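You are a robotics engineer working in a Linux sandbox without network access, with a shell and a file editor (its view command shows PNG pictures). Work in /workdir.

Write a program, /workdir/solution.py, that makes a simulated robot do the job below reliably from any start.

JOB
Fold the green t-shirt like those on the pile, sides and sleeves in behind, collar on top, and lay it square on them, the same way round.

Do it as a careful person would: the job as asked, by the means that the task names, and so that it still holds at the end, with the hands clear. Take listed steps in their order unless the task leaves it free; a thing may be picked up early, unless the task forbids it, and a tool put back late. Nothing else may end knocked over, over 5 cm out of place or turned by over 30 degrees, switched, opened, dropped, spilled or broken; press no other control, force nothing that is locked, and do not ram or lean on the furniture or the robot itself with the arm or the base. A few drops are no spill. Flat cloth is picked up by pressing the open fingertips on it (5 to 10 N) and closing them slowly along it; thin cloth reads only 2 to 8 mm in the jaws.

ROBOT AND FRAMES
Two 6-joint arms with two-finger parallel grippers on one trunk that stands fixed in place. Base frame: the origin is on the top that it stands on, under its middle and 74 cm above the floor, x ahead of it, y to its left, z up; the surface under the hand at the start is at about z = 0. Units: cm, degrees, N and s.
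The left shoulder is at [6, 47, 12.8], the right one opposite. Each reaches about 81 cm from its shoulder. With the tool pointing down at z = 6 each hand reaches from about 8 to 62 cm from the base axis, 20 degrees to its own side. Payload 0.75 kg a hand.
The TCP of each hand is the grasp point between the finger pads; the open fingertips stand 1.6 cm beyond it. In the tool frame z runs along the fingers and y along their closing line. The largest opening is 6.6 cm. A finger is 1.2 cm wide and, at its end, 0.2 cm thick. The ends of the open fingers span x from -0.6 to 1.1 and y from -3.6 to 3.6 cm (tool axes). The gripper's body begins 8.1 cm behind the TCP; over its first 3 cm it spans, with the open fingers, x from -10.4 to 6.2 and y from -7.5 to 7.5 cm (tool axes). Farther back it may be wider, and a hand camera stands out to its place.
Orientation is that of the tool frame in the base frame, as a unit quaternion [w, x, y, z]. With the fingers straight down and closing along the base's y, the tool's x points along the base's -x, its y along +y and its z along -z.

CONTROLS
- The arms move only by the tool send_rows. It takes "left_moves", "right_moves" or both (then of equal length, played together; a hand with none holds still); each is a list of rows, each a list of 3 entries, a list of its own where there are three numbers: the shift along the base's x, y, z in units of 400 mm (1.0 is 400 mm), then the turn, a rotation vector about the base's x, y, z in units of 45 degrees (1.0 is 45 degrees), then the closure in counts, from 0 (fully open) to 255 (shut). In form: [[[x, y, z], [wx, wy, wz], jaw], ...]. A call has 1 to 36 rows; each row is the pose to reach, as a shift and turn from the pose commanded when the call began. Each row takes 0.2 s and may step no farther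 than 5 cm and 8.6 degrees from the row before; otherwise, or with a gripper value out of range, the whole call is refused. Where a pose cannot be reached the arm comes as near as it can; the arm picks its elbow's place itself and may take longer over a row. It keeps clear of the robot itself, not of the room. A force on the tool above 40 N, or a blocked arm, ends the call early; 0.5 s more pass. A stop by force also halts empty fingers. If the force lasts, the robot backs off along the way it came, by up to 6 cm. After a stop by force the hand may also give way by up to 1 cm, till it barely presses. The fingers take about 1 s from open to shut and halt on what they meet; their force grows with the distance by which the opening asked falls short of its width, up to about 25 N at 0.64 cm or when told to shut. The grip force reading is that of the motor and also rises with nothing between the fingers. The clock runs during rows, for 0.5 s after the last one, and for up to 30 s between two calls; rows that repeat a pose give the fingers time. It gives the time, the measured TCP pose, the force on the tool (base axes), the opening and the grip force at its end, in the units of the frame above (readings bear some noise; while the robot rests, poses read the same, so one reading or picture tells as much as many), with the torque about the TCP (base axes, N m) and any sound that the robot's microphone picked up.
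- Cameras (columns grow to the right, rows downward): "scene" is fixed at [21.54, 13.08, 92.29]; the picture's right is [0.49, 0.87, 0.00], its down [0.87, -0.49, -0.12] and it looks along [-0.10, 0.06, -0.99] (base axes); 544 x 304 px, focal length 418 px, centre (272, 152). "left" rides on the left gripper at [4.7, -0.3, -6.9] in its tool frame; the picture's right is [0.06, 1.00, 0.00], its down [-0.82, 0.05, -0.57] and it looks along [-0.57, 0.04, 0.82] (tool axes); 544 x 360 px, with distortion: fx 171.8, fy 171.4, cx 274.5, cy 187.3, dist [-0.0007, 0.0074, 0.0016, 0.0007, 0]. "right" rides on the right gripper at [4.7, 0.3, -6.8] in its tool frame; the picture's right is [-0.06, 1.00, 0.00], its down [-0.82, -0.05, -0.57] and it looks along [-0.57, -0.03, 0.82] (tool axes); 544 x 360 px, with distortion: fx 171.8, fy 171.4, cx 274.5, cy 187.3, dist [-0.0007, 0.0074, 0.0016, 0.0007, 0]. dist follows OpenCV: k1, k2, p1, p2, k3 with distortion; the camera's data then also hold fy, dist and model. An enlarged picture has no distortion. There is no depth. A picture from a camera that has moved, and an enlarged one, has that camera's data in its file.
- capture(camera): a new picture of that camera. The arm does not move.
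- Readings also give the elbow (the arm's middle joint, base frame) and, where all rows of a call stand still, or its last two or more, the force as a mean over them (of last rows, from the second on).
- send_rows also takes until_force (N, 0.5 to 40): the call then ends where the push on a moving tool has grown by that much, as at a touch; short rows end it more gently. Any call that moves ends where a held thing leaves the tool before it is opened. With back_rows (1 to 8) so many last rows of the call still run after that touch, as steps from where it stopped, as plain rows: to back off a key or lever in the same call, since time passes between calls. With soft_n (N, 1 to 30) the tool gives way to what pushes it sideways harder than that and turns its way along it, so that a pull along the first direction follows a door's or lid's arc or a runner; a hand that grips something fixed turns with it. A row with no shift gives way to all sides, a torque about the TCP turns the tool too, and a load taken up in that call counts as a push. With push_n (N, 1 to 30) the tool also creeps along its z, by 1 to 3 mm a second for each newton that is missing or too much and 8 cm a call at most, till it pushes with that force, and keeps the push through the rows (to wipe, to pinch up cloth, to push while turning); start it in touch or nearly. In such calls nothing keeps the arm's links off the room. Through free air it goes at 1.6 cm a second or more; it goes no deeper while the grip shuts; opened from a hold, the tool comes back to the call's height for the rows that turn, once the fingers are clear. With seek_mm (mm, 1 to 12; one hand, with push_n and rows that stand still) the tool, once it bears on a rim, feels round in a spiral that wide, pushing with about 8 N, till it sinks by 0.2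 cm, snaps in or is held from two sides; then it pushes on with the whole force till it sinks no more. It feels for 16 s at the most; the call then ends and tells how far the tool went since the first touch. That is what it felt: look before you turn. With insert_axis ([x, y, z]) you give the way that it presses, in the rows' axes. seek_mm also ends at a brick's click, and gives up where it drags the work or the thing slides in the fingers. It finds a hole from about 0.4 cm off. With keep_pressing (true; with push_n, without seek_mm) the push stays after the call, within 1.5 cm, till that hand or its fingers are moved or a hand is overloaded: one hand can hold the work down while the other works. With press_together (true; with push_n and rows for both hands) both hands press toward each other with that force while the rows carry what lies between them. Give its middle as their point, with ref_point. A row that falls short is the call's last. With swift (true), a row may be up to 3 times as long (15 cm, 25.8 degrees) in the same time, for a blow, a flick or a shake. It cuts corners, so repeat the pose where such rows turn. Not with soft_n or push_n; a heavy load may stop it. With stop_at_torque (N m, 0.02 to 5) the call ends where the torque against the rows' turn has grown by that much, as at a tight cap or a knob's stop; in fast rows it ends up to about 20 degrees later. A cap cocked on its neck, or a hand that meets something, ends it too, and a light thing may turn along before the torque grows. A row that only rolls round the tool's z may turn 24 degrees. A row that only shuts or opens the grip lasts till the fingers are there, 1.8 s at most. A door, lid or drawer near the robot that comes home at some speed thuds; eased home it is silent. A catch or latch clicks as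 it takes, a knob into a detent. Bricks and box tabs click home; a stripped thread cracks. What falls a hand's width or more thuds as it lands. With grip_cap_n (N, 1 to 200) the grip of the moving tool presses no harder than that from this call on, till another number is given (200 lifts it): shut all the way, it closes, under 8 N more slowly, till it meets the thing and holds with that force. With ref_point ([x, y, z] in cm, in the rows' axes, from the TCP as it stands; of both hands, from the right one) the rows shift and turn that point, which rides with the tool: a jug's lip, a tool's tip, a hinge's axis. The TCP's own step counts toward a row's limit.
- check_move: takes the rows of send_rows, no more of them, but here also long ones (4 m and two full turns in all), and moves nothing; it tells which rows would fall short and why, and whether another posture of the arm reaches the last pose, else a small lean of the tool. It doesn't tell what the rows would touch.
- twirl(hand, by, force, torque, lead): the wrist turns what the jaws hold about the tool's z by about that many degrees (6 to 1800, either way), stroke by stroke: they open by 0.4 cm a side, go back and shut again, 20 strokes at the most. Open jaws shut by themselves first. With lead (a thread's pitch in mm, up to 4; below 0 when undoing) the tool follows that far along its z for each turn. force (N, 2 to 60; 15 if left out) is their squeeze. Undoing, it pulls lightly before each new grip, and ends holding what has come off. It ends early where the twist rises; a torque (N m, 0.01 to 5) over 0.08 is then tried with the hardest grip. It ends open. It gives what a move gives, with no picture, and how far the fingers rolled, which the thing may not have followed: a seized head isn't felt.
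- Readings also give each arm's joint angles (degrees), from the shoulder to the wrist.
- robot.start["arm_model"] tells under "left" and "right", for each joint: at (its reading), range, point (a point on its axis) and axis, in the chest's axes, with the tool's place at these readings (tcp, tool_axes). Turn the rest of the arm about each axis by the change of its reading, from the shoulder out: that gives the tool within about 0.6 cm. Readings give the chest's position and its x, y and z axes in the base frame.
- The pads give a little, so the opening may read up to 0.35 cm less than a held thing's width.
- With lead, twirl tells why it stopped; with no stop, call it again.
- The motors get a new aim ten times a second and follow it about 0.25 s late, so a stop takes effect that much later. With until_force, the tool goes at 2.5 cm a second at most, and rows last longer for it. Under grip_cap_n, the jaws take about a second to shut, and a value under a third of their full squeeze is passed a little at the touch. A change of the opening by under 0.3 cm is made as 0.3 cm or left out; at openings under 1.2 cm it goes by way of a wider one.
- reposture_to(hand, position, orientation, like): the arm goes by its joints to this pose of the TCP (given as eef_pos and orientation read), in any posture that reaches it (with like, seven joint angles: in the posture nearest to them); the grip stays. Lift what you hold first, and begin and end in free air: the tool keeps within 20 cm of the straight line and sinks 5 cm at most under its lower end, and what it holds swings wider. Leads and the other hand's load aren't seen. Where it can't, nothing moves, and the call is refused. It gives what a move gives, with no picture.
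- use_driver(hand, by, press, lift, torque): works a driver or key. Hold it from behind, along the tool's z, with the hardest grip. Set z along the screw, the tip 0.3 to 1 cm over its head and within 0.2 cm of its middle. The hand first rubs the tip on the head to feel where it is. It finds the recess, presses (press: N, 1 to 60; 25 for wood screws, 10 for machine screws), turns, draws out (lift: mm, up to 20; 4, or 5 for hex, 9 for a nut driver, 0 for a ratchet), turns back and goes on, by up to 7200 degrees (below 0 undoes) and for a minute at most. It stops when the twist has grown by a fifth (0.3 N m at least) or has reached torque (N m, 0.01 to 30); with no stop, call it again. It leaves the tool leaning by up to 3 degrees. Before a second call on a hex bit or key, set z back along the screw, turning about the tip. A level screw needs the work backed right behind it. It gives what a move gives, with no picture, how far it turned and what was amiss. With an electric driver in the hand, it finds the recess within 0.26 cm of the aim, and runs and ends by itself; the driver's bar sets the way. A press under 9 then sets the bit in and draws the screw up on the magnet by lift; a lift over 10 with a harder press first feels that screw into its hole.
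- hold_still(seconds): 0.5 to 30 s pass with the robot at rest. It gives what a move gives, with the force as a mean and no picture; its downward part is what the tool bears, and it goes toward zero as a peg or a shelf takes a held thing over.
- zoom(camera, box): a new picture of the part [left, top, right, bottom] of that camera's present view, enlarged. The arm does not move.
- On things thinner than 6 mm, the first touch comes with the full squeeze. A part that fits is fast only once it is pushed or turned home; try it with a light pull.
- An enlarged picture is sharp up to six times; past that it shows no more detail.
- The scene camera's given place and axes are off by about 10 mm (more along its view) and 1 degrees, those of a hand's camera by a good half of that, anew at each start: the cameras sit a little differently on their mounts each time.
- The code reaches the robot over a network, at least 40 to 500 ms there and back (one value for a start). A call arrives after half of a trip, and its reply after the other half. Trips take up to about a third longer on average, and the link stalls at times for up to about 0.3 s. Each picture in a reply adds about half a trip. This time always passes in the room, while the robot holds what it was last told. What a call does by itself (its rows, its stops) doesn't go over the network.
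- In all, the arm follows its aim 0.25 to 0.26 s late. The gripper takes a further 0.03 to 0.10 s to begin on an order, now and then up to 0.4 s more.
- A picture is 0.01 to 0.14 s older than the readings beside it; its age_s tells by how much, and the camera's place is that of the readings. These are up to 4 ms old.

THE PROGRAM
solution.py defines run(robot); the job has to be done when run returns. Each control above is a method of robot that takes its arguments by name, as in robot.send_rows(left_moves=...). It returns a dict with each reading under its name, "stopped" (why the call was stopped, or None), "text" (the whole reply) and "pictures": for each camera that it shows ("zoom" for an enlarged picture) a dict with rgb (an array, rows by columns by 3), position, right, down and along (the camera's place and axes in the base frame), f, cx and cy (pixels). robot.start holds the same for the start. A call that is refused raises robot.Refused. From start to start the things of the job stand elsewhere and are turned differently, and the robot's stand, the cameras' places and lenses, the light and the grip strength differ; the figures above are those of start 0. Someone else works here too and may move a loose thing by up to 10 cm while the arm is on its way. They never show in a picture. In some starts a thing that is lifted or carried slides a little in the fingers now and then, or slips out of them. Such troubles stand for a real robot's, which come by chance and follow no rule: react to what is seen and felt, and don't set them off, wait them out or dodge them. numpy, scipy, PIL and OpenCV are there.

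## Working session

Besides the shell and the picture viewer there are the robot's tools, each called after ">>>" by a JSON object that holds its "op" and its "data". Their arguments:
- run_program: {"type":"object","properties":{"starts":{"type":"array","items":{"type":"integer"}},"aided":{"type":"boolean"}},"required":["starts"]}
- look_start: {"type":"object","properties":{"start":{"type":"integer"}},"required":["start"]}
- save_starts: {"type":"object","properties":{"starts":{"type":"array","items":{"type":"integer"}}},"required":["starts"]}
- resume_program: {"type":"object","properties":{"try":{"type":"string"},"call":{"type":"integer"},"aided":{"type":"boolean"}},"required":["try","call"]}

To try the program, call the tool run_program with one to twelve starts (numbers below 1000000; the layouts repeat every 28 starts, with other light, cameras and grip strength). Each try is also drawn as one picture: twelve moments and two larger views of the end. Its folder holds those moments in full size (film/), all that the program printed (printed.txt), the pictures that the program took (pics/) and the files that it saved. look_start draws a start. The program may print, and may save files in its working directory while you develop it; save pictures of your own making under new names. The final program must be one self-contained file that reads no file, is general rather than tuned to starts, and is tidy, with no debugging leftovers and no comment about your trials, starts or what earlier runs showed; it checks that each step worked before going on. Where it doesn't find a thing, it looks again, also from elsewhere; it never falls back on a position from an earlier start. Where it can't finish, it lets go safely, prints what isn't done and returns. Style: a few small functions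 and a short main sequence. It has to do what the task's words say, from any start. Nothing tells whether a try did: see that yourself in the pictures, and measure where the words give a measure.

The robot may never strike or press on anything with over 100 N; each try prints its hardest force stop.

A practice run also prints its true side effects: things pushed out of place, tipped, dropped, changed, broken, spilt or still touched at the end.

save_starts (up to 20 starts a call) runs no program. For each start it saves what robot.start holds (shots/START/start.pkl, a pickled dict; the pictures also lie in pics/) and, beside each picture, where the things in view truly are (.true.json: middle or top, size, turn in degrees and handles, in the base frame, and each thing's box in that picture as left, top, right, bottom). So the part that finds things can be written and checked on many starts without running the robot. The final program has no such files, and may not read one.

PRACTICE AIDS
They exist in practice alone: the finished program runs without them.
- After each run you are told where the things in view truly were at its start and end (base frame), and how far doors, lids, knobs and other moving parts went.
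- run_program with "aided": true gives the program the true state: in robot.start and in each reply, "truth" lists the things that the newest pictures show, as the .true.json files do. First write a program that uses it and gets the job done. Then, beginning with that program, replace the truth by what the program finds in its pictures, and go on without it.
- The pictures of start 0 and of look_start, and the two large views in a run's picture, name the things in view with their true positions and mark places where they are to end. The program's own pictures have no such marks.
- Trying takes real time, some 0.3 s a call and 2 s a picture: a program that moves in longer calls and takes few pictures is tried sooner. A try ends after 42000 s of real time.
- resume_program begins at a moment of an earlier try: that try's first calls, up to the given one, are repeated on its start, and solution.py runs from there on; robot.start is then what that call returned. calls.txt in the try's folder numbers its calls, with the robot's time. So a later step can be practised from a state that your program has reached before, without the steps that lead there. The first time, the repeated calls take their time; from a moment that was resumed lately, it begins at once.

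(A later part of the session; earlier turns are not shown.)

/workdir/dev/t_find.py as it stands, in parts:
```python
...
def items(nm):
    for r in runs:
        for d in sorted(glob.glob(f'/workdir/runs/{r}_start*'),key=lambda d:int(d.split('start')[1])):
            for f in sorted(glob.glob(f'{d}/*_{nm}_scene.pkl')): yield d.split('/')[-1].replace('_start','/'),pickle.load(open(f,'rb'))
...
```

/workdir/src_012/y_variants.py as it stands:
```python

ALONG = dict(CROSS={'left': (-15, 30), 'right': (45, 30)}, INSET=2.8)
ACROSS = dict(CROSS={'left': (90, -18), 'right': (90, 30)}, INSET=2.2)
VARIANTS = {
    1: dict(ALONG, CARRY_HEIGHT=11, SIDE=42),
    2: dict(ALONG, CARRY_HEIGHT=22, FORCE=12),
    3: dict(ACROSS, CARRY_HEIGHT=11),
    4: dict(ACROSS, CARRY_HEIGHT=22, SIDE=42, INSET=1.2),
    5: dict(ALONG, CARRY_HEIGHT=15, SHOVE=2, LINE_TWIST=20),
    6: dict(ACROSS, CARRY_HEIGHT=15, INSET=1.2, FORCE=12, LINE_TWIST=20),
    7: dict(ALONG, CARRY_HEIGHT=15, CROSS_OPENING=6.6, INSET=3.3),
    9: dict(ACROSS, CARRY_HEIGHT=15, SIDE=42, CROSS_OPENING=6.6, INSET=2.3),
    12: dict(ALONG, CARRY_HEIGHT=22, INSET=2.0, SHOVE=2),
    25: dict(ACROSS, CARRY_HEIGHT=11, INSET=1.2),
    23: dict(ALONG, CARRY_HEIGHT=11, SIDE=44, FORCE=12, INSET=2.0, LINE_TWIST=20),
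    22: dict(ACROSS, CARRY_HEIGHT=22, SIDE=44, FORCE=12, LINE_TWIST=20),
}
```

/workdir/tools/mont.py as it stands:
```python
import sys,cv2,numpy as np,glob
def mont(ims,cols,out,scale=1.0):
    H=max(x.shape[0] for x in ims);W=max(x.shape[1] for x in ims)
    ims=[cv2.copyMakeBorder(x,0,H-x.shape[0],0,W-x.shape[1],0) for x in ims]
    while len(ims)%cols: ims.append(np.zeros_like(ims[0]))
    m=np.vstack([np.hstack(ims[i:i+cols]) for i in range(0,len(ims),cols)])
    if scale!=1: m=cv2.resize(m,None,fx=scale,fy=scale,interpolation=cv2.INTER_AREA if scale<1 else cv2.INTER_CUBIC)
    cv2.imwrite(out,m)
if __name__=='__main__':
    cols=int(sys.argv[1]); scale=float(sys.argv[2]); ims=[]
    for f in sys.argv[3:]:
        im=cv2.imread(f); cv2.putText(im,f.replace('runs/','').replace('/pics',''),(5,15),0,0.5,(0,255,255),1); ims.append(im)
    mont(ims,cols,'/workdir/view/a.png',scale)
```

```bash
cd /workdir; cat src/b_vision.py src/c_find.py src/y_variants.py src/z_dbg.py; cat tools/key.sh; cat dev/dry.py; cat tools/crop.py
```

```text
# ---------------------------------------------------------------- pictures

def colour_masks(rgb):
    """The shirt, the pile, the print's red roof and the dark robot, with the table taken as white."""
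    colours = cv2.GaussianBlur(rgb, (3, 3), 0).astype(np.float32) + 6
    palest = colours.min(2)
    white = np.median(colours[palest >= np.percentile(palest[::4, ::4], 92)], 0)
    r, g, b = cv2.split(colours / white)
    shirt, pile = (g > 1.17 * r) & (g > 1.05 * b), (r > 1.5 * b) & (r > g)
    light = np.maximum(r, g)
    return dict(shirt=shirt, pile=pile, roof=(r > 1.7 * g) & (r > 1.7 * b), light=light,
                dark=(light < 0.4) & ~shirt & ~pile)


def project(picture, points):
    d = points - picture['position']
    depth = np.maximum(d @ picture['along'], 1e-3)
    return (picture['cx'] + picture['f'] * (d @ picture['right']) / depth,
            picture['cy'] + picture.get('fy', picture['f']) * (d @ picture['down']) / depth)


def rays(picture, u, v):
    return (np.outer((u - picture['cx']) / picture['f'], picture['right']) + picture['along']
            + np.outer((v - picture['cy']) / picture.get('fy', picture['f']), picture['down']))


def fingertips(opening):
    return np.array([FINGERTIP * [1, s, 1] + [0, s * opening / 2, 0] for s in (-1, 1)])


def mount_error(picture, at, opening):
    """How far a hand's camera sits from its given place (tool axes), by where the fingertips show."""
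    turn, tips = rotation(at), fingertips(opening)
    u, v = project(picture, at[:3] + turn.apply(tips))
    top, found = int(v.mean()) - 30, []
    grey, cloth = picture['light'], picture['shirt']
    for side, left in ((1, int(u.mean()) - 110), (-1, int(u.mean()) + 5)):
        box = np.s_[top:top + 85, left:left + 105]
        low, high = np.percentile(grey[box], [5, 85])
        dark = (grey[box] < low + 0.4 * (high - low)) & ~cloth[box]
        count, labels = cv2.connectedComponents(
            cv2.morphologyEx(dark.astype(np.uint8), cv2.MORPH_OPEN, np.ones((3, 3))))
        if count < 2:
            return None
        rows, columns = np.nonzero(labels == np.bincount(labels[-12:].ravel(), minlength=count)[1:].argmax() + 1)
        outermost = side * columns - 1.2 * rows
        corner = outermost > outermost.max() - 1
        found.append([columns[corner].mean() + left, rows[corner].mean() + top])
    sight = turn.inv().apply(rays(picture, *np.transpose(found)))
    across = np.eye(3) - np.einsum('ni,nj->nij', sight, sight) / (sight ** 2).sum(1)[:, None, None]
    error = (np.linalg.solve(across.sum(0), np.einsum('nij,nj->i', across, tips))
             - turn.inv().apply(picture['position'] - at[:3]))
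    return error if np.linalg.norm(error) < 2.4 else None


def hidden_by_robot(picture):
    """Pixels that show the dark robot, or lie where the camera's own fingers are."""
    width = 21 if 'tips' in picture else 5
    hidden = cv2.morphologyEx(picture['dark'].astype(np.uint8), cv2.MORPH_OPEN, np.ones((width, width)))
    if 'tips' in picture:
        u, v = project(picture, picture['tips'])
        rows, columns = np.indices(hidden.shape)
        below, aside = rows - v.mean(), abs(columns - u.mean()) - abs(u[1] - u[0]) / 2
        hidden |= (below > 0.1 * aside - 5) & (aside > 0.25 * below - 4)
    return cv2.dilate(hidden, np.ones((5, 5))) > 0


def sample(layer, points):
    return map_coordinates(layer.astype(float), ((points - ORIGIN) / CELL).T, order=1, mode='nearest')


def clearance(mask):
    """The distance of each cell from the nearest one outside the mask."""
    return cv2.distanceTransform(mask.astype(np.uint8), cv2.DIST_L2, 5) * CELL


def largest_patch(mask, convex=False):
    """The largest patch of a mask, with its holes filled."""
    contours, _ = cv2.findContours(mask.astype(np.uint8), cv2.RETR_EXTERNAL, cv2.CHAIN_APPROX_NONE)
    largest = [cv2.convexHull(c) if convex else c for c in sorted(contours, key=cv2.contourArea)[-1:]]
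    return cv2.drawContours(np.zeros(mask.shape, np.uint8), largest, -1, 1, -1) > 0


class View:
    """A top view of the shirt or the pile, with the parts that the camera could not see."""

    def __init__(self, picture, thing='shirt', z=0.5, offsets=None):
        self.picture, self.thing, self.z = picture, thing, z
        self.pixels = project(picture, np.dstack([GRID, np.full(GRID.shape[:2], z)]))
        self.hidden = self.layer(hidden_by_robot(picture), outside=1)
        self.coloured = self.layer(picture[thing])
        self.patch = largest_patch(self.coloured | self.layer(picture['roof']) & (clearance(~self.coloured) < 3),
                                   convex=thing == 'pile')
        self.offsets = [] if offsets is None else offsets

    def layer(self, mask, outside=0):
        u, v = (np.clip(c, -9, 1e4).astype(np.float32) for c in self.pixels)
        return cv2.remap(mask.astype(np.float32), u, v, cv2.INTER_LINEAR, borderValue=outside) > 0.5

    def outline(self):
        """Evenly spaced points round the cloth, anticlockwise."""
        if self.patch.sum() * CELL ** 2 < 60:
            raise Hidden(f'the {self.thing} is not in view')
        contours, _ = cv2.findContours(self.patch.astype(np.uint8), cv2.RETR_EXTERNAL, cv2.CHAIN_APPROX_NONE)
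        points = ORIGIN + CELL * contours[0][:, 0, ::-1]
        points = sum(np.roll(points, k, 0) for k in range(-2, 3)) / 5
        way = np.r_[0, np.cumsum(np.linalg.norm(np.diff(points, axis=0), axis=1))]
        return np.column_stack([np.interp(np.arange(0, way[-1], CELL), way, c) for c in points.T])

    def require(self, points, share=0.9):
        """Fails unless most of these points lie clear of everything hidden."""
        if np.mean(sample(clearance(~self.hidden), points) > 0.8) < share:
            raise Hidden(f'the {self.thing} is partly hidden')

    def expected_offset(self, hand, xy):
        """What to take from a place in this view to get the hand's reading there."""
        weights = [(1 if h == hand else 0.3) / (np.sum((at - xy) ** 2) + 100) for h, at, _ in self.offsets]
        return np.average([o for _, _, o in self.offsets], 0, weights) if weights else np.zeros(2)


def rough_offset(view, close, centre, expected, search):
    """The shift, up to search cm from the expected one, that lays a close view best on a wider one."""
    reach, half = int(search / CELL), int(14 / CELL)
    unsure = view.hidden | (clearance(view.coloured | ~view.patch) < 2) & (clearance(view.patch) > 1)
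    wide = np.where(unsure, 0, np.where(view.patch, 1, -1))
    near = np.where(close.hidden, 0, np.where(close.coloured, 1, -1)) * np.exp(-((GRID - centre) ** 2).sum(2) / 98)

    def cut(layer, middle, size):
        i, j = np.round((middle - ORIGIN) / CELL).astype(int) + 2 * size
        return np.pad(layer, 2 * size)[i - size:i + size, j - size:j + size].astype(np.float32)

    near = cut(near, centre, half)
    score = cv2.matchTemplate(cut(wide, centre + expected, half + reach), near, cv2.TM_CCORR) / max(abs(near).sum(), 1)
    shifts = CELL * (np.dstack(np.indices(score.shape)) - reach)
    best = np.unravel_index(np.argmax(score - 0.25 * (shifts ** 2).sum(2) / search ** 2), score.shape)
    return expected + shifts[best]


def register(view, picture, expected, search):
    """The place of a hand's fingertips in a view less their read place, and the share of edges that agree."""
    pivot = picture['tips'].mean(0)
    close = View(picture, view.thing, view.z)
    start = np.r_[rough_offset(view, close, pivot[:2], expected, search), 0, 0, 0, 0]
    cloth = cv2.medianBlur(picture[view.thing].astype(np.uint8), 5)
    v, u = np.nonzero((cv2.morphologyEx(cloth, cv2.MORPH_GRADIENT, np.ones((3, 3))) > 0) & ~hidden_by_robot(picture))
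    sight = rays(picture, u[::5], v[::5])
    distance = cv2.GaussianBlur(clearance(~view.patch) - clearance(view.patch) + CELL * (view.patch - 0.5), (0, 0), 1)

    def spots(error):
        turn = Rotation.from_rotvec(error[3:], degrees=True)
        camera, turned = pivot + error[:3] + turn.apply(picture['position'] - pivot), turn.apply(sight)
        return camera[:2] + turned[:, :2] * (view.z - camera[2]) / np.minimum(turned[:, 2:], -1e-3)

    def misfit(error):
        off = sample(distance, spots(error)) / (0.35 + 0.005 * spread ** 2)
        return np.r_[0.5 * off / np.sqrt(1 + off ** 2), (error - start) / [1, 1, 0.4, 2.5, 2.5, 1.5]]

    spread = np.linalg.norm(spots(start) - start[:2] - pivot[:2], axis=1)
    used = (spread < 20) & (sample(clearance(~view.hidden), spots(start)) > 1) & (sample(distance, spots(start)) > -2.5)
    if used.sum() < 20:
        return start[:2], 0.0
    sight, spread = sight[used], spread[used]
    fit = least_squares(misfit, start, x_scale=[1, 1, 1, 4, 4, 4], max_nfev=20)
    register.last = fit.x, spots(fit.x), start[:2] #DBG
    return fit.x[:2], np.mean(abs(fit.fun[:-6]) < 0.42)


# ---------------------------------------------------------------- places on the cloth

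def stretch(outline, index, first, last):
    """The part of an outline from first to last cm beyond one of its points."""
    steps = np.arange(round(first / CELL), round(last / CELL), 1 if last > first else -1)
    return outline[(index + steps) % len(outline)]


def fit_line(points):
    """The middle and direction of a row of points, and how far they stray from straight."""
    middle = points.mean(0)
    direction = np.linalg.svd(points - middle, full_matrices=False)[2][0]
    direction *= np.sign(direction @ (points[-1] - points[0]))
    return middle, direction, abs((points - middle) @ left_of(direction)).max()


def find_tip(view, towards=180):
    """The point of the heap that sticks out farthest on one side, and the way it points."""
    outline, middle = view.outline(), GRID[view.patch].mean(0)
    view.require(outline, 0.7)
    out = outline - middle
    index = np.argmax(np.linalg.norm(out, axis=1) * (abs(wrap(bearing(out.T) - towards)) < 50))
    view.require(stretch(outline, index, -4, 4))
    return outline[index], unit(out[index])


def find_hem(view, sleeve):
    """The hem's corner, farthest from the held sleeve, and the hem's direction from there."""
    outline = view.outline()
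    length = np.linalg.norm(outline - sleeve, axis=1)
    index = np.argmax(length)
    view.require(stretch(outline, index, -10, 10))
    middle, along, crooked = fit_line(stretch(outline, index, -1, -8))
    side_middle, side, _ = fit_line(stretch(outline, index, 1, 5))
    angle = wrap(bearing(along) - bearing(side))
    find_hem.last = length[index], angle, crooked, bearing(along) #DBG
    if length[index] < 47 or not 68 < angle < min(118, 100 + 4 * (length[index] - 47)) or crooked > 0.5:
        raise Failed('the hem does not lie flat')
    return middle + along * ((side_middle - middle) @ left_of(side)) / (along @ left_of(side)), along


def find_print(view):
    """The middle of the printed house and the direction of its roof, which points to the collar."""
    depth = clearance(view.patch)
    roof = largest_patch((depth > 1.2) & view.layer(view.picture['roof']))
    near = clearance(~roof) < 6.5
    wall = largest_patch((depth > 0.5) & near & ~view.coloured & ~roof)
    if roof.sum() * CELL ** 2 < 3 or wall.sum() * CELL ** 2 < 10:
        view.require(view.outline(), 0.97)
        raise Failed(f'the print on the {view.thing} does not show')
    return GRID[roof | wall].mean(0), unit(GRID[roof].mean(0) - GRID[wall].mean(0))


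def find_shoulder(view):
    """Where the collar meets the shoulder seam on the wearer's left, and the seam's direction."""
    outline = view.outline()
    house, up = find_print(view)
    guess = house + 15.5 * up - 5.8 * left_of(up)
    span = int(2 / CELL)
    before, after = outline - np.roll(outline, span, 0), np.roll(outline, -span, 0) - outline
    score = wrap(bearing(after.T) - bearing(before.T)) - np.sum((outline - guess) ** 2, 1)
    index = np.argmax(score)
    view.require(stretch(outline, index, -10, 10))
    middle, along, crooked = fit_line(stretch(outline, index, -1.5, -9.5))
    neck = fit_line(stretch(outline, index, 1, 10))[1]
    find_shoulder.last = score[index], wrap(bearing(along) - bearing(up)), crooked, wrap(bearing(neck) - bearing(up)),np.linalg.norm(outline[index]-guess) #DBG
    if score[index] < 20 or crooked > 0.8 or abs(wrap(bearing(neck) - bearing(up) - 90)) > 30:
        raise Failed('the shoulder does not lie flat')
    return middle + along * ((outline[index] - middle) @ along), along


def find_oblong(view, up):
    """The middle, lengthwise direction, length and width of a folded garment, and how well it fills them."""
    outline = view.outline()
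    cells = GRID[view.patch]
    for _ in range(3):
        along, across = outline @ up, outline @ left_of(up)
        ends, sides = np.percentile(cells @ up, [0.3, 99.7]), np.percentile(cells @ left_of(up), [0.3, 99.7])
        mid_length, mid_width = abs(along - ends.mean()) < 0.4 * np.ptp(ends), abs(across - sides.mean()) < 0.4 * np.ptp(sides)
        edges = [mid_length & (across < sides.mean()), mid_length & (across > sides.mean())]
        slope = np.mean([np.polyfit(along[edge], across[edge], 1)[0] for edge in edges])
        up = unit(up + slope * left_of(up))
    along, across = outline @ up, outline @ left_of(up)
    sides = [np.median(across[edge]) for edge in edges]
    ends = [np.percentile(along[mid_width & (along < along.mean())], 30),
            np.percentile(along[mid_width & (along > along.mean())], 85)]
    middle = np.mean(ends) * up + np.mean(sides) * left_of(up)
    beyond = np.maximum(abs((outline - middle) @ up) - np.ptp(ends) / 2, abs((outline - middle) @ left_of(up)) - np.ptp(sides) / 2)
    return Oblong(middle, up, np.ptp(ends), np.ptp(sides), beyond.max())


def find_folded(view):
    view.require(view.outline())
    return find_oblong(view, find_print(view)[1])


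def find_pile(view):
    """The pile; a dark edge may be its shadow, so that only matters where its shape is odd."""
    pile = find_oblong(view, find_print(view)[1])
    filled = view.patch.sum() * CELL ** 2 / (pile.length * pile.width)
    if filled < 0.93 or abs(pile.width / pile.length - 0.875) > 0.04:
        view.require(view.outline())
    return pile

VARIANTS = {
    1: dict(INSET=3),
    22: dict(INSET=4, FORCE=12),
    25: dict(INSET=2.5, PEEL=14),
    10: dict(INSET=3, PEEL=14, FIRST_LINE=1),
    14: dict(INSET=4, BRUSH=3),
    27: dict(INSET=2.5, FORCE=12, TAUT=5),
    3: dict(INSET=5, FIRST_LINE=1),
    5: dict(INSET=3, FORCE=12, PEEL=14),
    23: dict(INSET=2.5, CROSS_OPENING=3.4),
    7: dict(INSET=3, FIRST_LINE=1, TAUT=1),
    9: dict(INSET=4, FIRST_LINE=1, PEEL=14, CROSS_OPENING=5.5),
    4: dict(INSET=3, BRUSH=3, TAUT=5),
}

# ---------------------------------------------------------------- development only
import os, pickle, time
STRAINS = []
def say(*a):
    with open('log.txt', 'a') as f: print(*a, file=f)
def snap(arms, camera, name):
    arms.robot.label = name; arms.robot.capture(camera=camera)
class Logged:
    def __init__(s, robot):
        s.r, s.start, s.Refused, s.n, s.t0, s.label, s.arms = robot, robot.start, robot.Refused, 0, time.time(), None, None
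        s.reading = {k: v for k, v in robot.start.items() if k != 'pictures'}
    def note(s, what, o, t):
        s.n += 1; msg = f"#{s.n} {what} t={o.get('time')} real={time.time()-t:.0f}/{time.time()-s.t0:.0f}"
        if 'rows' in what:
            s.reading = {k: v for k, v in o.items() if k != 'pictures'}
            for h in s.last:
                at = read_pose(o, h, s.last[h][3])
                msg += f" | {h[0]} {s.last[h].round(1).tolist()} err={(at-s.last[h]).round(1).tolist()} F={o[h+'_wrist_force']} w={o[h+'_gripper_width']}"
        for l in o['text'].split('\n'):
            if any(k in l for k in ('out of reach', 'stopped', 'sound', 'heard', 'left the', 'slip', 'short', 'leant')): msg += '\n    !! ' + l
        g = [x for x in o.get('truth') or [] if 'green' in x['name']]
        if g and 'rows' in what: g = g[0]; msg += f"\n      own={g.get('own_corners')} neck={g.get('neck')}"
        say(msg); return o
    def send_rows(s, **k):
        t = time.time(); n = len(k.get('left_moves') or k['right_moves']); return s.note(f'{stage()} rows={n}', s.r.send_rows(**k), t)
    def check_move(s, **k):
        t = time.time(); return s.note('check', s.r.check_move(**k), t)
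    def capture(s, camera):
        t = time.time(); o = s.note('cap ' + camera, s.r.capture(camera=camera), t)
        name = s.label or stage(); s.label = None
        pickle.dump(dict(pic=o['pictures'][camera], truth=o.get('truth'), reading=s.reading, n=s.n), open(f'{s.n:03d}_{name}_{camera}.pkl', 'wb'))
        return o
    def __getattr__(s, k): return getattr(s.r, k)
def stage():
    import sys
    f = sys._getframe(); names = []
    while f: names.append(f.f_code.co_name); f = f.f_back
    names = [n for n in names if n not in ('stage', 'send_rows', 'capture', 'move', 'picture', 'run', '_run', '<module>', 'set_jaws') and n in globals()]
    return '.'.join(names[::-1][-2:]).replace('_', '') or 'run'
_moves = Arms.moves
def _logged_moves(self, rows):
    self.robot.last = rows[-1]; return _moves(self, rows)
Arms.moves = _logged_moves
def start_id(robot):
    for i in range(30):
        s = pickle.load(open(f'/workdir/shots/{i}/start.pkl', 'rb'))
        if np.allclose(s['pictures']['scene']['position'], robot.start['pictures']['scene']['position'], atol=0.05): return i
_run = run
def run(robot):
    sid = int(os.getcwd().split('start')[-1]) if 'start' in os.getcwd() else start_id(robot)
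    v = VARIANTS.get(sid, {}); globals().update(v); say('START', sid, v)
    try: _run(Logged(robot))
    except Exception:
        import traceback; say(traceback.format_exc()); raise
#!/bin/bash
# key.sh run starts...
r=$1; shift
for s in "$@"; do echo "== $s"; grep -E '^(START|GRASP|STRIP|PILE|DROPS|FAILED|RESULT|NOTE)|!! (stopped|the .* leant|.*out of reach)' /workdir/runs/${r}_start$s/log.txt | sed -E 's/np.float64//g; s/array//g; s/([0-9]\.[0-9][0-9])[0-9]+/\1/g; s/ +/ /g' | cut -c1-200; done
"""Dry run of the dev build against a kinematic stand-in."""
import sys,os,pickle,glob,json; sys.path.insert(0,'/workdir/dev')
import lib, numpy as np
from mock import Mock
os.makedirs('/tmp/dry',exist_ok=True); os.chdir('/tmp/dry'); os.system('rm -rf /tmp/dry/*')
G={'__name__':'sol'}; exec(open('/tmp/dev_build.py').read(),G)
def arr(p): return {k:(np.array(v,float) if k in('position','right','down','along') else v) for k,v in p.items()}
class M(Mock):
    def __init__(s,i,rec):
        super().__init__(i); s.rec=rec; s.w={h:6.6 for h in lib.HANDS}; s.i=i
    def reply(s,**k):
        o=super().reply(**k); o['stopped']=None
        for h in lib.HANDS: o[h+'_gripper_width']=s.w[h]
        return o
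    def send_rows(s,**k):
        for h in lib.HANDS:
            if k.get(h+'_moves'): s.w[h]=max(0.7,6.6*(1-k[h+'_moves'][-1][2]/255))
        json.dumps(k); return super().send_rows(**k)
    def check_move(s,**k): json.dumps(k); return s.reply()
    def capture(s,camera):
        s.t+=.4; f=sys._getframe(); names=[]; thing=None
        while f: names.append(f.f_code.co_name); thing=thing or f.f_locals.get('thing'); f=f.f_back
        p=s.start['pictures'][camera]
        for fn,nm in(('take_hem','line'),('take_shoulder','diag'),('lay_on_pile','strip')):
            if camera=='scene' and fn in names and thing=='shirt': p=pickle.load(open(glob.glob(f'/workdir/runs/{s.rec}/*_{nm}_scene.pkl')[0],'rb'))['pic']
        return s.reply(pictures={camera:arr(p)})
G['mount_error']=lambda *a:np.zeros(3)
G['register']=lambda view,picture,expected,search:(np.zeros(2),1.0)
_fs=G['fold_sides']; last={}
def fs(arms,cells):
    _fs(arms,cells); up=G['heading'](G['STRIP_BEARING']); ac=G['left_of'](up); clear=(cells@ac).max()+3
    c=np.array([G['STRIP_X'],max(-2,(clear-G['STRIP_X']*ac[0])/ac[1])]); last['s']=G['Oblong'](c+21.5*up+10.5*ac,up,47,21,0)
G['fold_sides']=fs; G['find_folded']=lambda v:last['s']
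import time
G['View'].require=lambda *a:None
for i in map(int,sys.argv[1].split(',')):
    t=time.process_time(); os.makedirs(f'/tmp/dry/start{i}',exist_ok=True); os.chdir(f'/tmp/dry/start{i}')
    m=M(i,'009_start2'); G['run'](m); print(i,'sim time',round(m.t),'cpu',round(time.process_time()-t,1)); sys.stdout.flush(); os.system('grep -E "^(DROPS|FAILED)" log.txt')
    W={}
    for v,st,row,ch in G['STRAINS']:
        if v>W.get(st,[0.5])[0]: W[st]=(round(v,1),{h[0]:p.round().astype(int).tolist() for h,p in row.items()})
    for st in W: print('    ',st,*W[st])
    G['STRAINS'].clear()
"""crop.py out cols half files...: enlarged crops of scene pkl pictures around the yellow/green middle of truth or a given point"""
import sys,pickle,cv2,numpy as np,os; sys.path.insert(0,'/workdir/tools')
from mont import mont
ims=[]; half=int(sys.argv[3])
for f in sys.argv[4:]:
    d=pickle.load(open(f,'rb')); p=d['pic']; rgb=p['rgb'].astype(int)
    g=(rgb[...,1]>rgb[...,0]+18)&(rgb[...,1]>rgb[...,2]+8)
    ys,xs=np.nonzero(g); cx,cy=(np.median(xs),np.median(ys)) if len(xs) else (272,152)
    S=int(os.environ.get('S',400))
    M=np.array([[S/2/half,0,S/2-cx*S/2/half],[0,S/2/half,S/2-cy*S/2/half]])
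    im=cv2.warpAffine(np.ascontiguousarray(p['rgb'][...,::-1]),M,(S,S),flags=cv2.INTER_CUBIC)
    im=np.clip(im*1.3,0,255).astype(np.uint8)
    cv2.putText(im,f.split('runs/')[-1][:-4].replace('_start','/'),(4,14),0,.45,(0,0,255),1); ims.append(im)
mont(ims,int(sys.argv[2]),sys.argv[1])
```

```bash
cd /workdir; ls runs/015_start14 runs/015_start14/film; ls view | tail -20; nproc; free -g
```

```text
runs/015_start14:
002_run_left.pkl
003_run_right.pkl
004_survey_scene.pkl
006_takesleeve.survey_scene.pkl
008_takesleeve.survey_left.pkl
011_pinch.lineup_left.pkl
014_pinch.lineup_left.pkl
020_takehem.survey_scene.pkl
023_pinch.lineup_right.pkl
026_pinch.lineup_right.pkl
033_takeshoulder.survey_scene.pkl
036_pinch.lineup_left.pkl
039_pinch.lineup_left.pkl
043_sidehang_scene.pkl
049_layonpile.survey_scene.pkl
050_layonpile.survey_scene.pkl
053_layonpile.lineup_left.pkl
054_layonpile.lineup_right.pkl
056_layonpile.lineup_left.pkl
057_layonpile.lineup_right.pkl
062_pinch.lineup_left.pkl
063_pinch.lineup_right.pkl
067_pinch.lineup_left.pkl
068_pinch.lineup_right.pkl
071_pinched_scene.pkl
073_hang_scene.pkl
075_carry_scene.pkl
077_half_scene.pkl
080_placed_scene.pkl
085_end_scene.pkl
calls.txt
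film
film.png
log.txt
pics
printed.txt
solution.py

runs/015_start14/film:
00_0s.png
01_9s.png
02_30s.png
03_50s.png
04_61s.png
05_76s.png
06_93s.png
07_93s.png
08_115s.png
09_123s.png
10_128s.png
11_138s.png
a.png
b.png
c.png
d.png
rect.png
sheet0.png
sheet15.png
2
               total        used        free      shared  buff/cache   available
Mem:               3           0           3           0           0           3
Swap:              0           0           0
```

View /workdir/runs/015_start14/film.png

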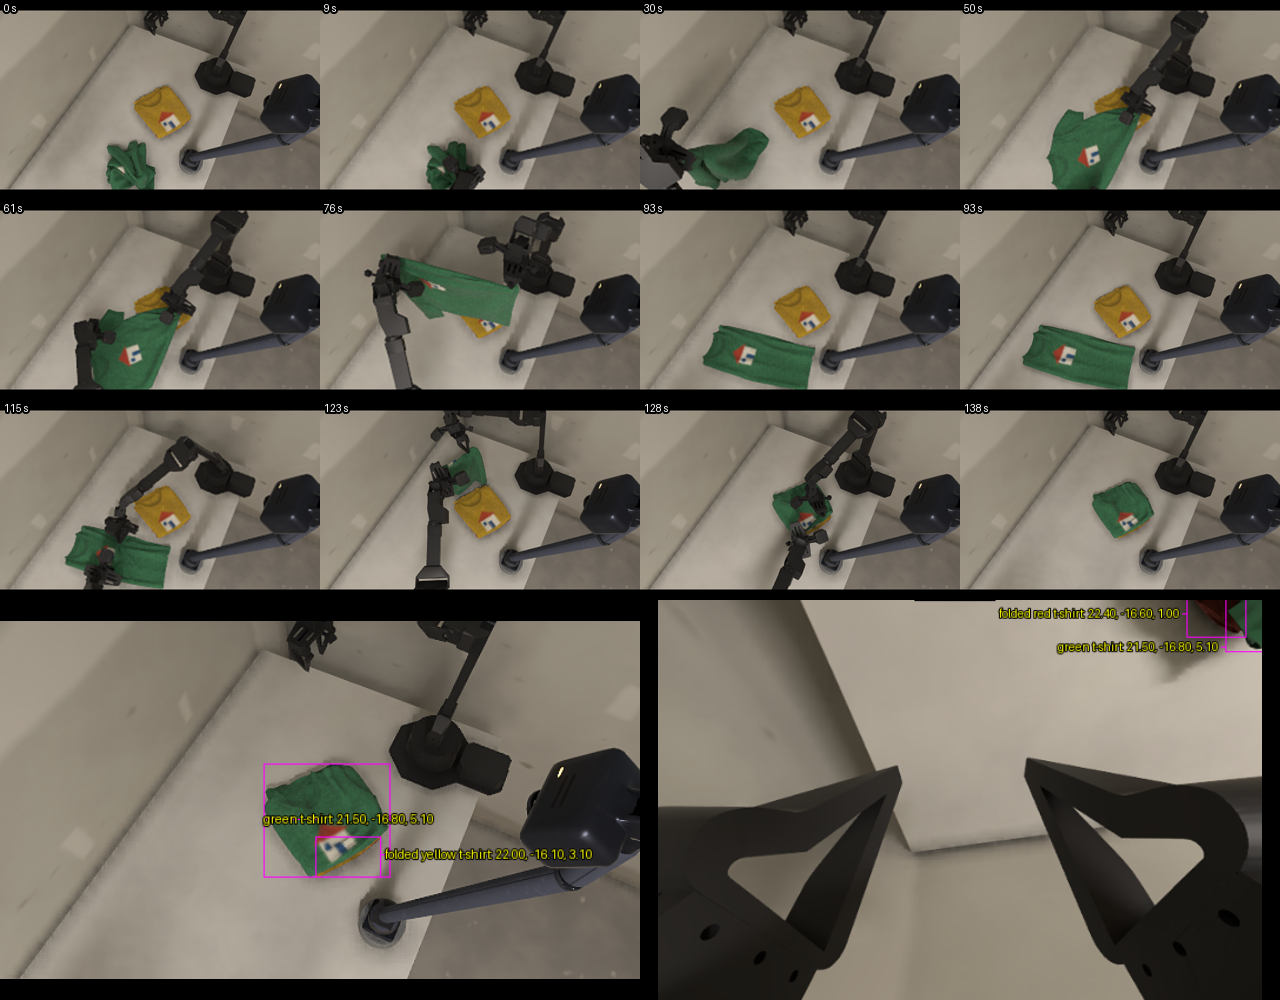

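```bash
cd /workdir; cat runs/015_start14/printed.txt | head -30; tools/key.sh 015 14; python3 - <<'E'
import pickle,glob
for f in sorted(glob.glob('runs/015_start14/0[4-8]*scene.pkl')):
    d=pickle.load(open(f,'rb'))
    print(f.split('/')[-1])
    for t in d['truth'] or []:
        if 'green' in t['name']: print('  ',{k:v for k,v in t.items() if k not in('box',)})
E
```

```text
== 14
START 14 {'INSET': 4, 'BRUSH': 3}
GRASP {'left': ([11.5, 18.4, 0.0, -18.9, 0.0, 0.0], [-0.0, -0.2, 0.1], 0.43)}
GRASP {'right': ([29.7, 16.6, 0.8, 24.7, 40.0, 18.4], [0.3, 0.3, 0.6], 0.36)}
GRASP {'left': ([41.5, 12.1, 0.0, -160.1, 0.0, 0.0], [0.1, -0.1, 0.2], 0.43)}
STRIP Oblong(middle=([28.13, 11.06]), up=([0.98, 0.19]), length=(46.91), width=(20.13), sticks_out=(0.49))
PILE Oblong(middle=([ 19.93, -16.74]), up=([ 0.87, -0.49]), length=(23.40), width=(20.50), sticks_out=(0.37))
DROPS {'left': [17.0, -5.0, 5.0, -134.0, 10.0, -34.0], 'right': [11.0, -17.0, 5.0, 46.0, -24.0, 8.0]} 0.0
GRASP {'left': ([30.1, 17.7, 0.5, -78.5, 5.6, -27.4], [0.2, -0.2, 0.4], 0.48), 'right': ([31.2, 6.8, 0.6, 101.5, -7.1, 35.3], [0.3, 0.3, -0.3], 0.36)}
043_sidehang_scene.pkl
   {'name': 'green t-shirt', 'centre': [31.7, -5.9, 30.4], 'corners': [[53.8, -1.0, 27.0], [6.0, -8.6, 17.7], [7.7, -13.4, 39.9], [53.5, -2.0, 37.7]], 'top_z': 44.2, 'own_corners': [[6.1, -8.9, 16.6], [7.8, -12.7, 36.9], [45.6, -6.2, 30.8], [41.6, 1.0, 6.3]], 'lies_open': 0.18, 'neck': [52.7, -2.3, 32.6]}
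049_layonpile.survey_scene.pkl
   {'name': 'green t-shirt', 'centre': [31.3, 11.8, 0.7], 'corners': [[50.3, 25.3, 1.1], [4.1, 15.2, 1.3], [8.5, -2.7, 1.7], [53.3, 7.0, 1.2]], 'top_z': 2.7, 'own_corners': [[6.4, 8.9, 0.2], [8.6, 3.0, 0.2], [43.0, 17.2, 0.6], [42.0, 8.3, 0.1]], 'lies_open': 0.53, 'neck': [52.1, 17.2, 0.2]}
050_layonpile.survey_scene.pkl
   {'name': 'green t-shirt', 'centre': [31.3, 11.8, 0.7], 'corners': [[50.3, 25.3, 1.1], [4.1, 15.2, 1.3], [8.5, -2.7, 1.7], [53.3, 7.0, 1.2]], 'top_z': 2.7, 'own_corners': [[6.4, 8.9, 0.2], [8.6, 3.0, 0.2], [43.0, 17.2, 0.6], [42.0, 8.3, 0.1]], 'lies_open': 0.53, 'neck': [52.1, 17.2, 0.2]}
071_pinched_scene.pkl
   {'name': 'green t-shirt', 'centre': [31.4, 11.8, 0.7], 'corners': [[48.5, 25.3, 0.9], [5.8, 15.2, 0.2], [10.7, -2.4, 1.1], [51.8, 6.5, 0.4]], 'top_z': 2.9, 'own_corners': [[8.1, 9.1, 0.2], [10.5, 3.1, 0.2], [41.9, 17.0, 0.5], [41.0, 7.9, 0.1]], 'lies_open': 0.48, 'neck': [51.0, 17.0, 0.2]}
073_hang_scene.pkl
   {'name': 'green t-shirt', 'centre': [30.6, 11.7, 16.8], 'corners': [[27.3, 21.5, 20.9], [24.9, 2.7, 4.9], [37.2, 0.1, 9.1], [36.0, 21.2, 8.2]], 'top_z': 28.9, 'own_corners': [[29.6, 15.1, 2.8], [28.1, 2.8, 4.0], [31.0, 7.3, 9.0], [28.9, 14.7, 12.1]], 'lies_open': 0.11, 'neck': [32.5, 14.0, 6.0]}
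075_carry_scene.pkl
   {'name': 'green t-shirt', 'centre': [37.4, -25.8, 12.7], 'corners': [[42.0, -15.1, 22.1], [27.2, -32.1, 1.4], [38.6, -38.4, 5.9], [47.7, -22.4, 4.7]], 'top_z': 24.6, 'own_corners': [[38.6, -23.3, 0.2], [30.3, -34.2, 0.5], [33.7, -31.4, 5.0], [36.9, -21.8, 8.3]], 'lies_open': 0.12, 'neck': [39.7, -24.5, 2.4]}
077_half_scene.pkl
   {'name': 'green t-shirt', 'centre': [25.6, -19.9, 8.3], 'corners': [[26.3, -6.1, 15.0], [15.4, -24.7, 14.9], [22.5, -33.7, 0.5], [39.2, -16.4, 3.5]], 'top_z': 18.5, 'own_corners': [[36.6, -22.1, 0.4], [22.4, -32.7, 0.2], [26.1, -28.5, 5.0], [31.4, -17.9, 4.9]], 'lies_open': 0.22, 'neck': [33.6, -23.7, 2.5]}
080_placed_scene.pkl
   {'name': 'green t-shirt', 'centre': [21.5, -16.7, 5.2], 'corners': [[18.7, -1.6, 6.3], [8.0, -19.9, 7.2], [22.8, -33.3, 1.2], [38.0, -16.5, 4.4]], 'top_z': 8.3, 'own_corners': [[35.4, -19.8, 3.8], [22.8, -32.5, 0.4], [24.5, -26.1, 4.9], [28.6, -15.0, 5.1]], 'lies_open': 0.31, 'neck': [31.9, -20.6, 4.9]}
085_end_scene.pkl
   {'name': 'green t-shirt', 'centre': [21.5, -16.8, 5.1], 'corners': [[18.6, -1.5, 6.7], [7.3, -20.2, 5.7], [22.7, -33.3, 1.2], [38.0, -16.5, 4.3]], 'top_z': 7.8, 'own_corners': [[35.4, -19.8, 3.8], [22.8, -32.5, 0.4], [24.5, -26.2, 4.9], [28.7, -15.0, 5.1]], 'lies_open': 0.32, 'neck': [32.0, -20.6, 4.8]}
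```

```bash
cd /workdir; grep -E '^#' runs/015_start14/log.txt | grep -v check | awk '{print $1,$2,$3,$4,$5}' | cut -c1-90 | paste - - | column -t | cut -c1-200; for r in $(ls runs | sed 's/_start.*//' | sort -u); do n=$(ls -d runs/${r}_start* | wc -l); f=$(ls runs/${r}_start*/log.txt 2>/dev/null| head -1); [ -n "$f" ] && echo $r n=$n $(grep -E '^#' $f | tail -1 | grep -oE 't=[0-9.]+ real=[0-9/]+'); done
```

```text
006 n=12
007 n=3
008 n=12
009 n=12
010 n=12
011 n=12
012 n=12
013 n=6 t=77.9 real=8/191
014 n=2 t=4.9 real=5/10
015 n=12bash: column: command not found
```

```bash
cd /workdir; grep -E '^#' runs/015_start14/log.txt | grep rows= | awk '{print $1,$2,$3,$4,$5}' | paste - - ; for s in 1 22 25 10 14 27 3 5 23 7 9 4; do grep -E '^#' runs/015_start$s/log.txt | tail -1 | grep -oE 't=[0-9.]+ real=[0-9/]+'; done; ls runs | sed 's/_start.*//' | uniq -c
```

```text
#1 park rows=8 t=2.2 real=5/5	#5 park rows=2 t=3.7 real=2/10
#7 takesleeve.survey rows=11 t=6.7 real=6/17	#10 pinch.lineup rows=7 t=8.9 real=5/23
#13 pinch.lineup rows=1 t=10.0 real=2/27	#15 takesleeve.pinch rows=3 t=11.3 real=6/35
#16 takesleeve.pinch rows=8 t=18.3 real=223/257	#17 takehem.layinline rows=11 t=21.4 real=99/356
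#18 takehem.layinline rows=36 t=29.6 real=223/580	#19 takehem.layinline rows=12 t=32.6 real=99/679
#22 pinch.lineup rows=17 t=37.0 real=137/827	#25 pinch.lineup rows=1 t=38.1 real=28/871
#27 takehem.pinch rows=2 t=39.3 real=52/928	#28 takehem.pinch rows=8 t=42.9 real=168/1095
#29 spread rows=32 t=50.2 real=268/1363	#30 spread.release rows=1 t=51.8 real=61/1424
#31 spread.release rows=2 t=52.8 real=37/1461	#32 spread rows=10 t=55.4 real=86/1547
#35 pinch.lineup rows=17 t=59.7 real=121/1677	#38 pinch.lineup rows=1 t=61.0 real=26/1713
#40 takeshoulder.pinch rows=3 t=62.3 real=38/1755	#41 takeshoulder.pinch rows=8 t=69.3 real=324/2079
#42 foldsides rows=27 t=75.7 real=228/2307	#44 foldsides rows=36 t=84.3 real=255/2566
#45 foldsides rows=2 t=85.4 real=77/2643	#46 foldsides.release rows=1 t=86.8 real=115/2758
#47 foldsides.release rows=2 t=87.8 real=83/2842	#48 foldsides.park rows=20 t=92.5 real=22/2864
#51 layonpile rows=12 t=95.9 real=12/2880	#52 layonpile.lineup rows=9 t=98.3 real=9/2889
#55 layonpile.lineup rows=2 t=99.8 real=4/2899	#58 layonpile rows=3 t=101.4 real=5/2908
#61 pinch.lineup rows=11 t=104.6 real=11/2921	#66 pinch.lineup rows=2 t=106.1 real=4/2932
#69 layonpile.pinch rows=2 t=107.5 real=30/2965	#70 layonpile.pinch rows=8 t=114.5 real=319/3285
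#72 layonpile.carry rows=11 t=117.5 real=101/3390	#74 layonpile.carry rows=20 t=122.4 real=149/3542
#76 layonpile.carry rows=9 t=125.2 real=90/3641	#78 layonpile.carry rows=7 t=127.3 real=103/3748
#79 layonpile.carry rows=1 t=128.2 real=43/3791	#81 layonpile.release rows=1 t=129.6 real=55/3851
#82 layonpile.release rows=2 t=130.7 real=44/3895	#83 layonpile rows=15 t=134.3 real=14/3909
#84 layonpile.park rows=10 t=137.7 real=10/3919	
      1 002
      1 004
      6 005
     12 006
      3 007
     12 008
     12 009
     12 010
     12 011
     12 012
      6 013
      2 014
     12 015
```

```bash
cd /workdir; cat dev/t_strip.py; cat dev/lib.py | head -40; cat dev/mock.py | head -60
```

```text
"""widths of the strips along their length: t_strip.py run"""
import sys,pickle,glob,numpy as np
G={'__name__':'sol'}; exec(open('/workdir/solution.py').read(),G); globals().update({k:v for k,v in G.items() if not k.startswith('__')})
for d in sorted(glob.glob(f'/workdir/runs/{sys.argv[1]}_start*'),key=lambda d:int(d.split('start')[1])):
    f=sorted(glob.glob(d+'/*'+(sys.argv[2] if len(sys.argv)>2 else 'layonpile.survey')+'_scene.pkl'))
    if not f: continue
    D=pickle.load(open(f[0],'rb')); p=dict(D['pic']); p.update(colour_masks(p['rgb'])); v=View(p,'shirt',1)
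    try: o=find_oblong(v,find_print(v)[1])
    except Exception as e: print(d[-7:],e); continue
    c=GRID[v.patch]-o.middle; s=o.length/2-c@o.up; t=c@left_of(o.up); house=find_print(v)[0]-o.middle
    w=[(t[abs(s-k)<1].min().round(1),t[abs(s-k)<1].max().round(1)) for k in (5,14,24,34,44)]
    g=[x for x in D['truth'] if 'green' in x['name']][0]; oc=np.array(g['own_corners']+[g['neck']])[:,:2]; oc-=np.array(g['centre'][:2])
    print(d.split('start')[1].rjust(2),'L %.1f'%o.length,'W',[float(round(b-a,1)) for a,b in w],'mid',[float(round((b+a)/2,1)) for a,b in w],'house %.1f'%(house@left_of(o.up)),'hemA,B,slB,slA,neck t',(oc@left_of(o.up)).round(1))
import numpy as np, cv2, time, pickle, os
from scipy.spatial.transform import Rotation as R, Slerp
HANDS=('left','right')
SHOULDER={'left':np.array([6,47,12.8]),'right':np.array([6,-47,12.8])}
DOWN=R.from_matrix(np.diag([-1.,1,-1]))
UP=np.array([0,0,1.])
def quat(q): return R.from_quat([q[1],q[2],q[3],q[0]])
def unit(v): v=np.asarray(v,float); return v/np.linalg.norm(v)
def heading(a): return np.array([np.cos(np.radians(a)),np.sin(np.radians(a)),0.])
def bearing(v): return np.degrees(np.arctan2(v[1],v[0]))
def wrap(a,p=360): return (a+p/2)%p-p/2
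def ori(yaw=0,lean=0,towards=0):
    """fingers down, turned by yaw, then leaning so that they point 'lean' degrees towards the bearing"""
    return R.from_rotvec(np.cross(heading(towards),UP)*np.radians(lean))*R.from_euler('z',yaw,degrees=True)*DOWN
def joints(h,p,q):
    M=q.as_matrix(); z=M[:,2]
    w=np.asarray(p)-19.97*z-SHOULDER[h]; d=np.linalg.norm(w); rho=np.hypot(w[0],w[1])
    if d>60.5 or d<8: return None
    a,b=30.59,30.0
    elev=np.arctan2(w[2],rho)+np.arccos((a*a+d*d-b*b)/(2*a*d))
    out=np.array([w[0]/rho,w[1]/rho,0]); E=a*(np.cos(elev)*out+np.sin(elev)*UP); f=(w-E)/b
    side=np.cross(UP,out); ax=np.cross(f,z); n=np.linalg.norm(ax); ax=ax/n if n>1e-6 else side
    roll=np.degrees(np.arctan2(np.cross(side,ax)@f,side@ax))
    pitch=np.degrees(np.arccos(np.clip(f@z,-1,1)))
    twist=np.degrees(np.arctan2(np.cross(ax,M[:,1])@z,ax@M[:,1]))
    return dict(waist=bearing(w),sh=90-np.degrees(elev)-11.3,elbow=np.degrees(np.arccos(np.clip(E@f/a,-1,1)))+11.3,roll=roll,pitch=pitch,twist=twist,d=d,E=E+SHOULDER[h])
def reachable(h,p,q):
    j=joints(h,p,q)
    return j is not None and j['d']<59.3 and j['sh']<67 and j['pitch']<122 and abs(j['twist'])<170 and j['elbow']<172
def easy(h,p,yaw,lean0=0):
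    return ease(h,p,ori(yaw,lean0,bearing(np.asarray(p)-SHOULDER[h])))
LEANS=np.radians(np.arange(0,121,1.5))[:,None]
def ease(h,p,q):
    arm=np.asarray(p)-SHOULDER[h]; k=unit([arm[1],-arm[0],0]); z=q.apply([0,0,1.])
    f=z*np.cos(LEANS)+np.cross(k,z)*np.sin(LEANS)+k*(k@z)*(1-np.cos(LEANS))
    w=arm-19.97*f; d=np.linalg.norm(w,axis=1); rho=np.hypot(w[:,0],w[:,1])+1e-6
    el=np.arctan2(w[:,2],rho)+np.arccos(np.clip((30.59**2+d*d-900)/(2*30.59*d),-1,1))
    E=30.59*np.c_[np.cos(el)*w[:,0]/rho,np.cos(el)*w[:,1]/rho,np.sin(el)]
    ok=(d<59.3)&(((w-E)*f).sum(1)/30>np.cos(np.radians(122)))&(el>np.radians(11.7))
    i=np.argmax(ok) if ok.any() else np.argmin(d)
"""Kinematic stand-in for the robot: checks row limits and reach only."""
import sys,pickle,json,os,copy; sys.path.insert(0,'/workdir/dev'); sys.path.insert(0,'/workdir')
from lib import *
class Mock:
    class Refused(Exception): pass
    def __init__(s,i,truths=None):
        s.start=pickle.load(open(f'/workdir/shots/{i}/start.pkl','rb'))
        s.start['truth']=json.load(open(f'/workdir/shots/{i}/pics/000_scene.true.json'))['things']
        s.st=dict(s.start); s.p={h:np.array(s.start[h+'_eef_pos']) for h in HANDS}; s.q={h:quat(s.start[h+'_orientation']) for h in HANDS}; s.t=0; s.truths=truths; s.k=0
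    def reply(s,**k):
        o=dict(s.st); o['text']=''; o['time']=round(s.t,1)
        for h in HANDS:
            o[h+'_eef_pos']=s.p[h].tolist(); x,y,z,w=s.q[h].as_quat(); o[h+'_orientation']=[w,x,y,z]
        o['truth']=s.st['truth']; o.update(k); return o
    def send_rows(s,left_moves=None,right_moves=None,swift=False,until_force=None,**k):
        for h,m in(('left',left_moves),('right',right_moves)):
            if m is None: continue
            assert 1<=len(m)<=36; p0,q0=s.p[h],s.q[h]
            for d,w,j in m:
                p=p0+np.array(d)*40; q=R.from_rotvec(np.array(w)*45,degrees=True)*q0; f=3 if swift else 1
                assert np.linalg.norm(p-s.p[h])<=5*f and np.degrees((q*s.q[h].inv()).magnitude())<=8.6*f and 0<=j<=255
                s.p[h],s.q[h]=p,q; J=joints(h,p,q)
                if J is None or J['pitch']>126 or J['sh']>70 or abs(J['twist'])>175: print('UNREACH',h,np.round(p),J)
        s.t+=0.2*len(left_moves or right_moves)+0.7
        return s.reply()
    def capture(s,camera):
        s.t+=.4
        if camera=='scene' and s.truths and s.k<len(s.truths):
            t=copy.deepcopy(s.st['truth']); t[0].update(s.truths[s.k]); s.st['truth']=t; s.k+=1
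        return s.reply(pictures=s.start['pictures'])
    def zoom(s,camera,box): s.t+=.4; return s.reply(pictures={'zoom':s.start['pictures'][camera]})
```

```bash
cd /workdir; python3 dev/t_strip.py 015; S=320 python3 tools/crop.py view/a.png 4 75 $(for s in 1 22 25 10 14 27 3 5 23 7 9 4; do ls runs/015_start$s/*layonpile.survey_scene.pkl | head -1; done); python3 - <<'E'
import json
for i in range(28):
    T=json.load(open(f'/workdir/shots/{i}/pics/000_scene.true.json'))['things']
    y=[t for t in T if 'yellow' in t['name']]
    if y: y=y[0]; print(i,y['centre'][:2],{k:v for k,v in y.items() if k in('turn','turn_deg','yaw')},end=' | ')
E
```

```text
 1 L 46.6 W [17.8, 18.7, 19.2, 19.4, 19.8] mid [-0.3, -0.0, 0.1, -0.1, -0.8] house 0.8 hemA,B,slB,slA,neck t [ 3.7 -4.4  4.4 -6.7  0.8]
 3 L 47.2 W [19.7, 20.1, 19.8, 19.2, 18.9] mid [-0.3, -0.1, 0.0, -0.1, -0.8] house 0.3 hemA,B,slB,slA,neck t [ 1.9 -7.4  4.1 -6.2  0.7]
 4 L 47.3 W [18.3, 18.6, 19.4, 19.4, 19.9] mid [-0.5, 0.0, 0.2, 0.0, -0.9] house 0.9 hemA,B,slB,slA,neck t [ 0.8 -7.1  5.  -8.2  0.7]
 5 L 49.2 W [19.9, 20.2, 20.6, 21.1, 21.3] mid [-0.0, 0.1, 0.1, 0.1, -0.0] house -1.5 hemA,B,slB,slA,neck t [ 8.4 -1.4  6.  -4.6  1.9]
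 7 L 46.9 W [20.1, 20.0, 20.2, 19.7, 17.4] mid [-0.1, 0.0, 0.1, 0.0, 0.5] house 0.4 hemA,B,slB,slA,neck t [ 0.6 -4.9  5.1 -6.8  1. ]
 9 L 47.3 W [19.2, 19.7, 19.9, 19.5, 19.1] mid [-0.4, -0.0, 0.0, 0.1, -0.8] house 0.2 hemA,B,slB,slA,neck t [ 3.9 -2.5  5.  -7.3  1.6]
10 L 46.9 W [20.8, 21.2, 21.1, 20.3, 18.8] mid [-0.3, -0.1, 0.2, -0.2, -0.5] house 0.5 hemA,B,slB,slA,neck t [-0.2 -7.   3.1 -5.   0.4]
14 L 46.9 W [19.7, 20.4, 21.1, 19.9, 19.1] mid [-0.2, 0.0, 0.0, 0.0, -0.5] house 0.8 hemA,B,slB,slA,neck t [ 2.1 -4.1  3.  -5.6  1.2]
22 L 47.3 W [17.7, 18.5, 19.3, 19.6, 19.5] mid [-0.5, -0.1, 0.2, 0.1, -0.7] house 0.2 hemA,B,slB,slA,neck t [ 1.9 -6.6  5.7 -7.8  0.3]
23 L 47.8 W [19.6, 19.9, 19.9, 20.1, 19.4] mid [-0.1, 0.0, 0.0, 0.0, -0.3] house -1.8 hemA,B,slB,slA,neck t [ 4.6 -3.3  7.2 -4.4 -1.9]
25 L 47.9 W [19.9, 19.9, 20.3, 20.1, 20.0] mid [-0.2, 0.0, 0.2, 0.0, -0.5] house 1.0 hemA,B,slB,slA,neck t [ 3.  -5.6  3.  -7.8  2.1]
27 L 47.8 W [18.7, 19.4, 19.8, 19.4, 20.0] mid [-0.3, 0.0, 0.2, 0.0, -0.8] house 1.0 hemA,B,slB,slA,neck t [ 1.8 -6.   4.6 -7.6  1.1]
0 [13.8, -23.4] {'yaw': -106.0} | 1 [6.1, -25.1] {'yaw': -77.0} | 2 [13.8, -23.0] {'yaw': -80.0} | 3 [13.9, -25.1] {'yaw': -90.0} | 4 [14.2, -25.5] {'yaw': -104.0} | 5 [17.0, -21.8] {'yaw': -61.0} | 6 [16.4, -23.8] {'yaw': -106.0} | 7 [14.2, -24.4] {'yaw': -115.0} | 8 [20.5, -24.1] {'yaw': -93.0} | 9 [11.1, -21.7] {'yaw': -109.0} | 11 [24.3, -25.6] {'yaw': -74.0} | 12 [20.1, -22.4] {'yaw': -73.0} | 13 [11.4, -22.2] {'yaw': -80.0} | 14 [21.9, -15.9] {'yaw': -119.0} | 15 [19.0, -22.7] {'yaw': -94.0} | 16 [13.0, -20.8] {'yaw': -100.0} | 17 [18.6, -25.5] {'yaw': -95.0} | 18 [10.4, -21.6] {'yaw': -84.0} | 19 [13.0, -20.8] {'yaw': -99.0} | 20 [16.5, -22.0] {'yaw': -99.0} | 21 [22.9, -23.0] {'yaw': -103.0} | 22 [4.8, -24.3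] {'yaw': -90.0} | 23 [21.0, -22.3] {'yaw': -62.0} | 24 [17.1, -24.4] {'yaw': -73.0} | 26 [17.2, -23.2] {'yaw': -106.0} | 27 [22.2, -13.9] {'yaw': -70.0} | 
```

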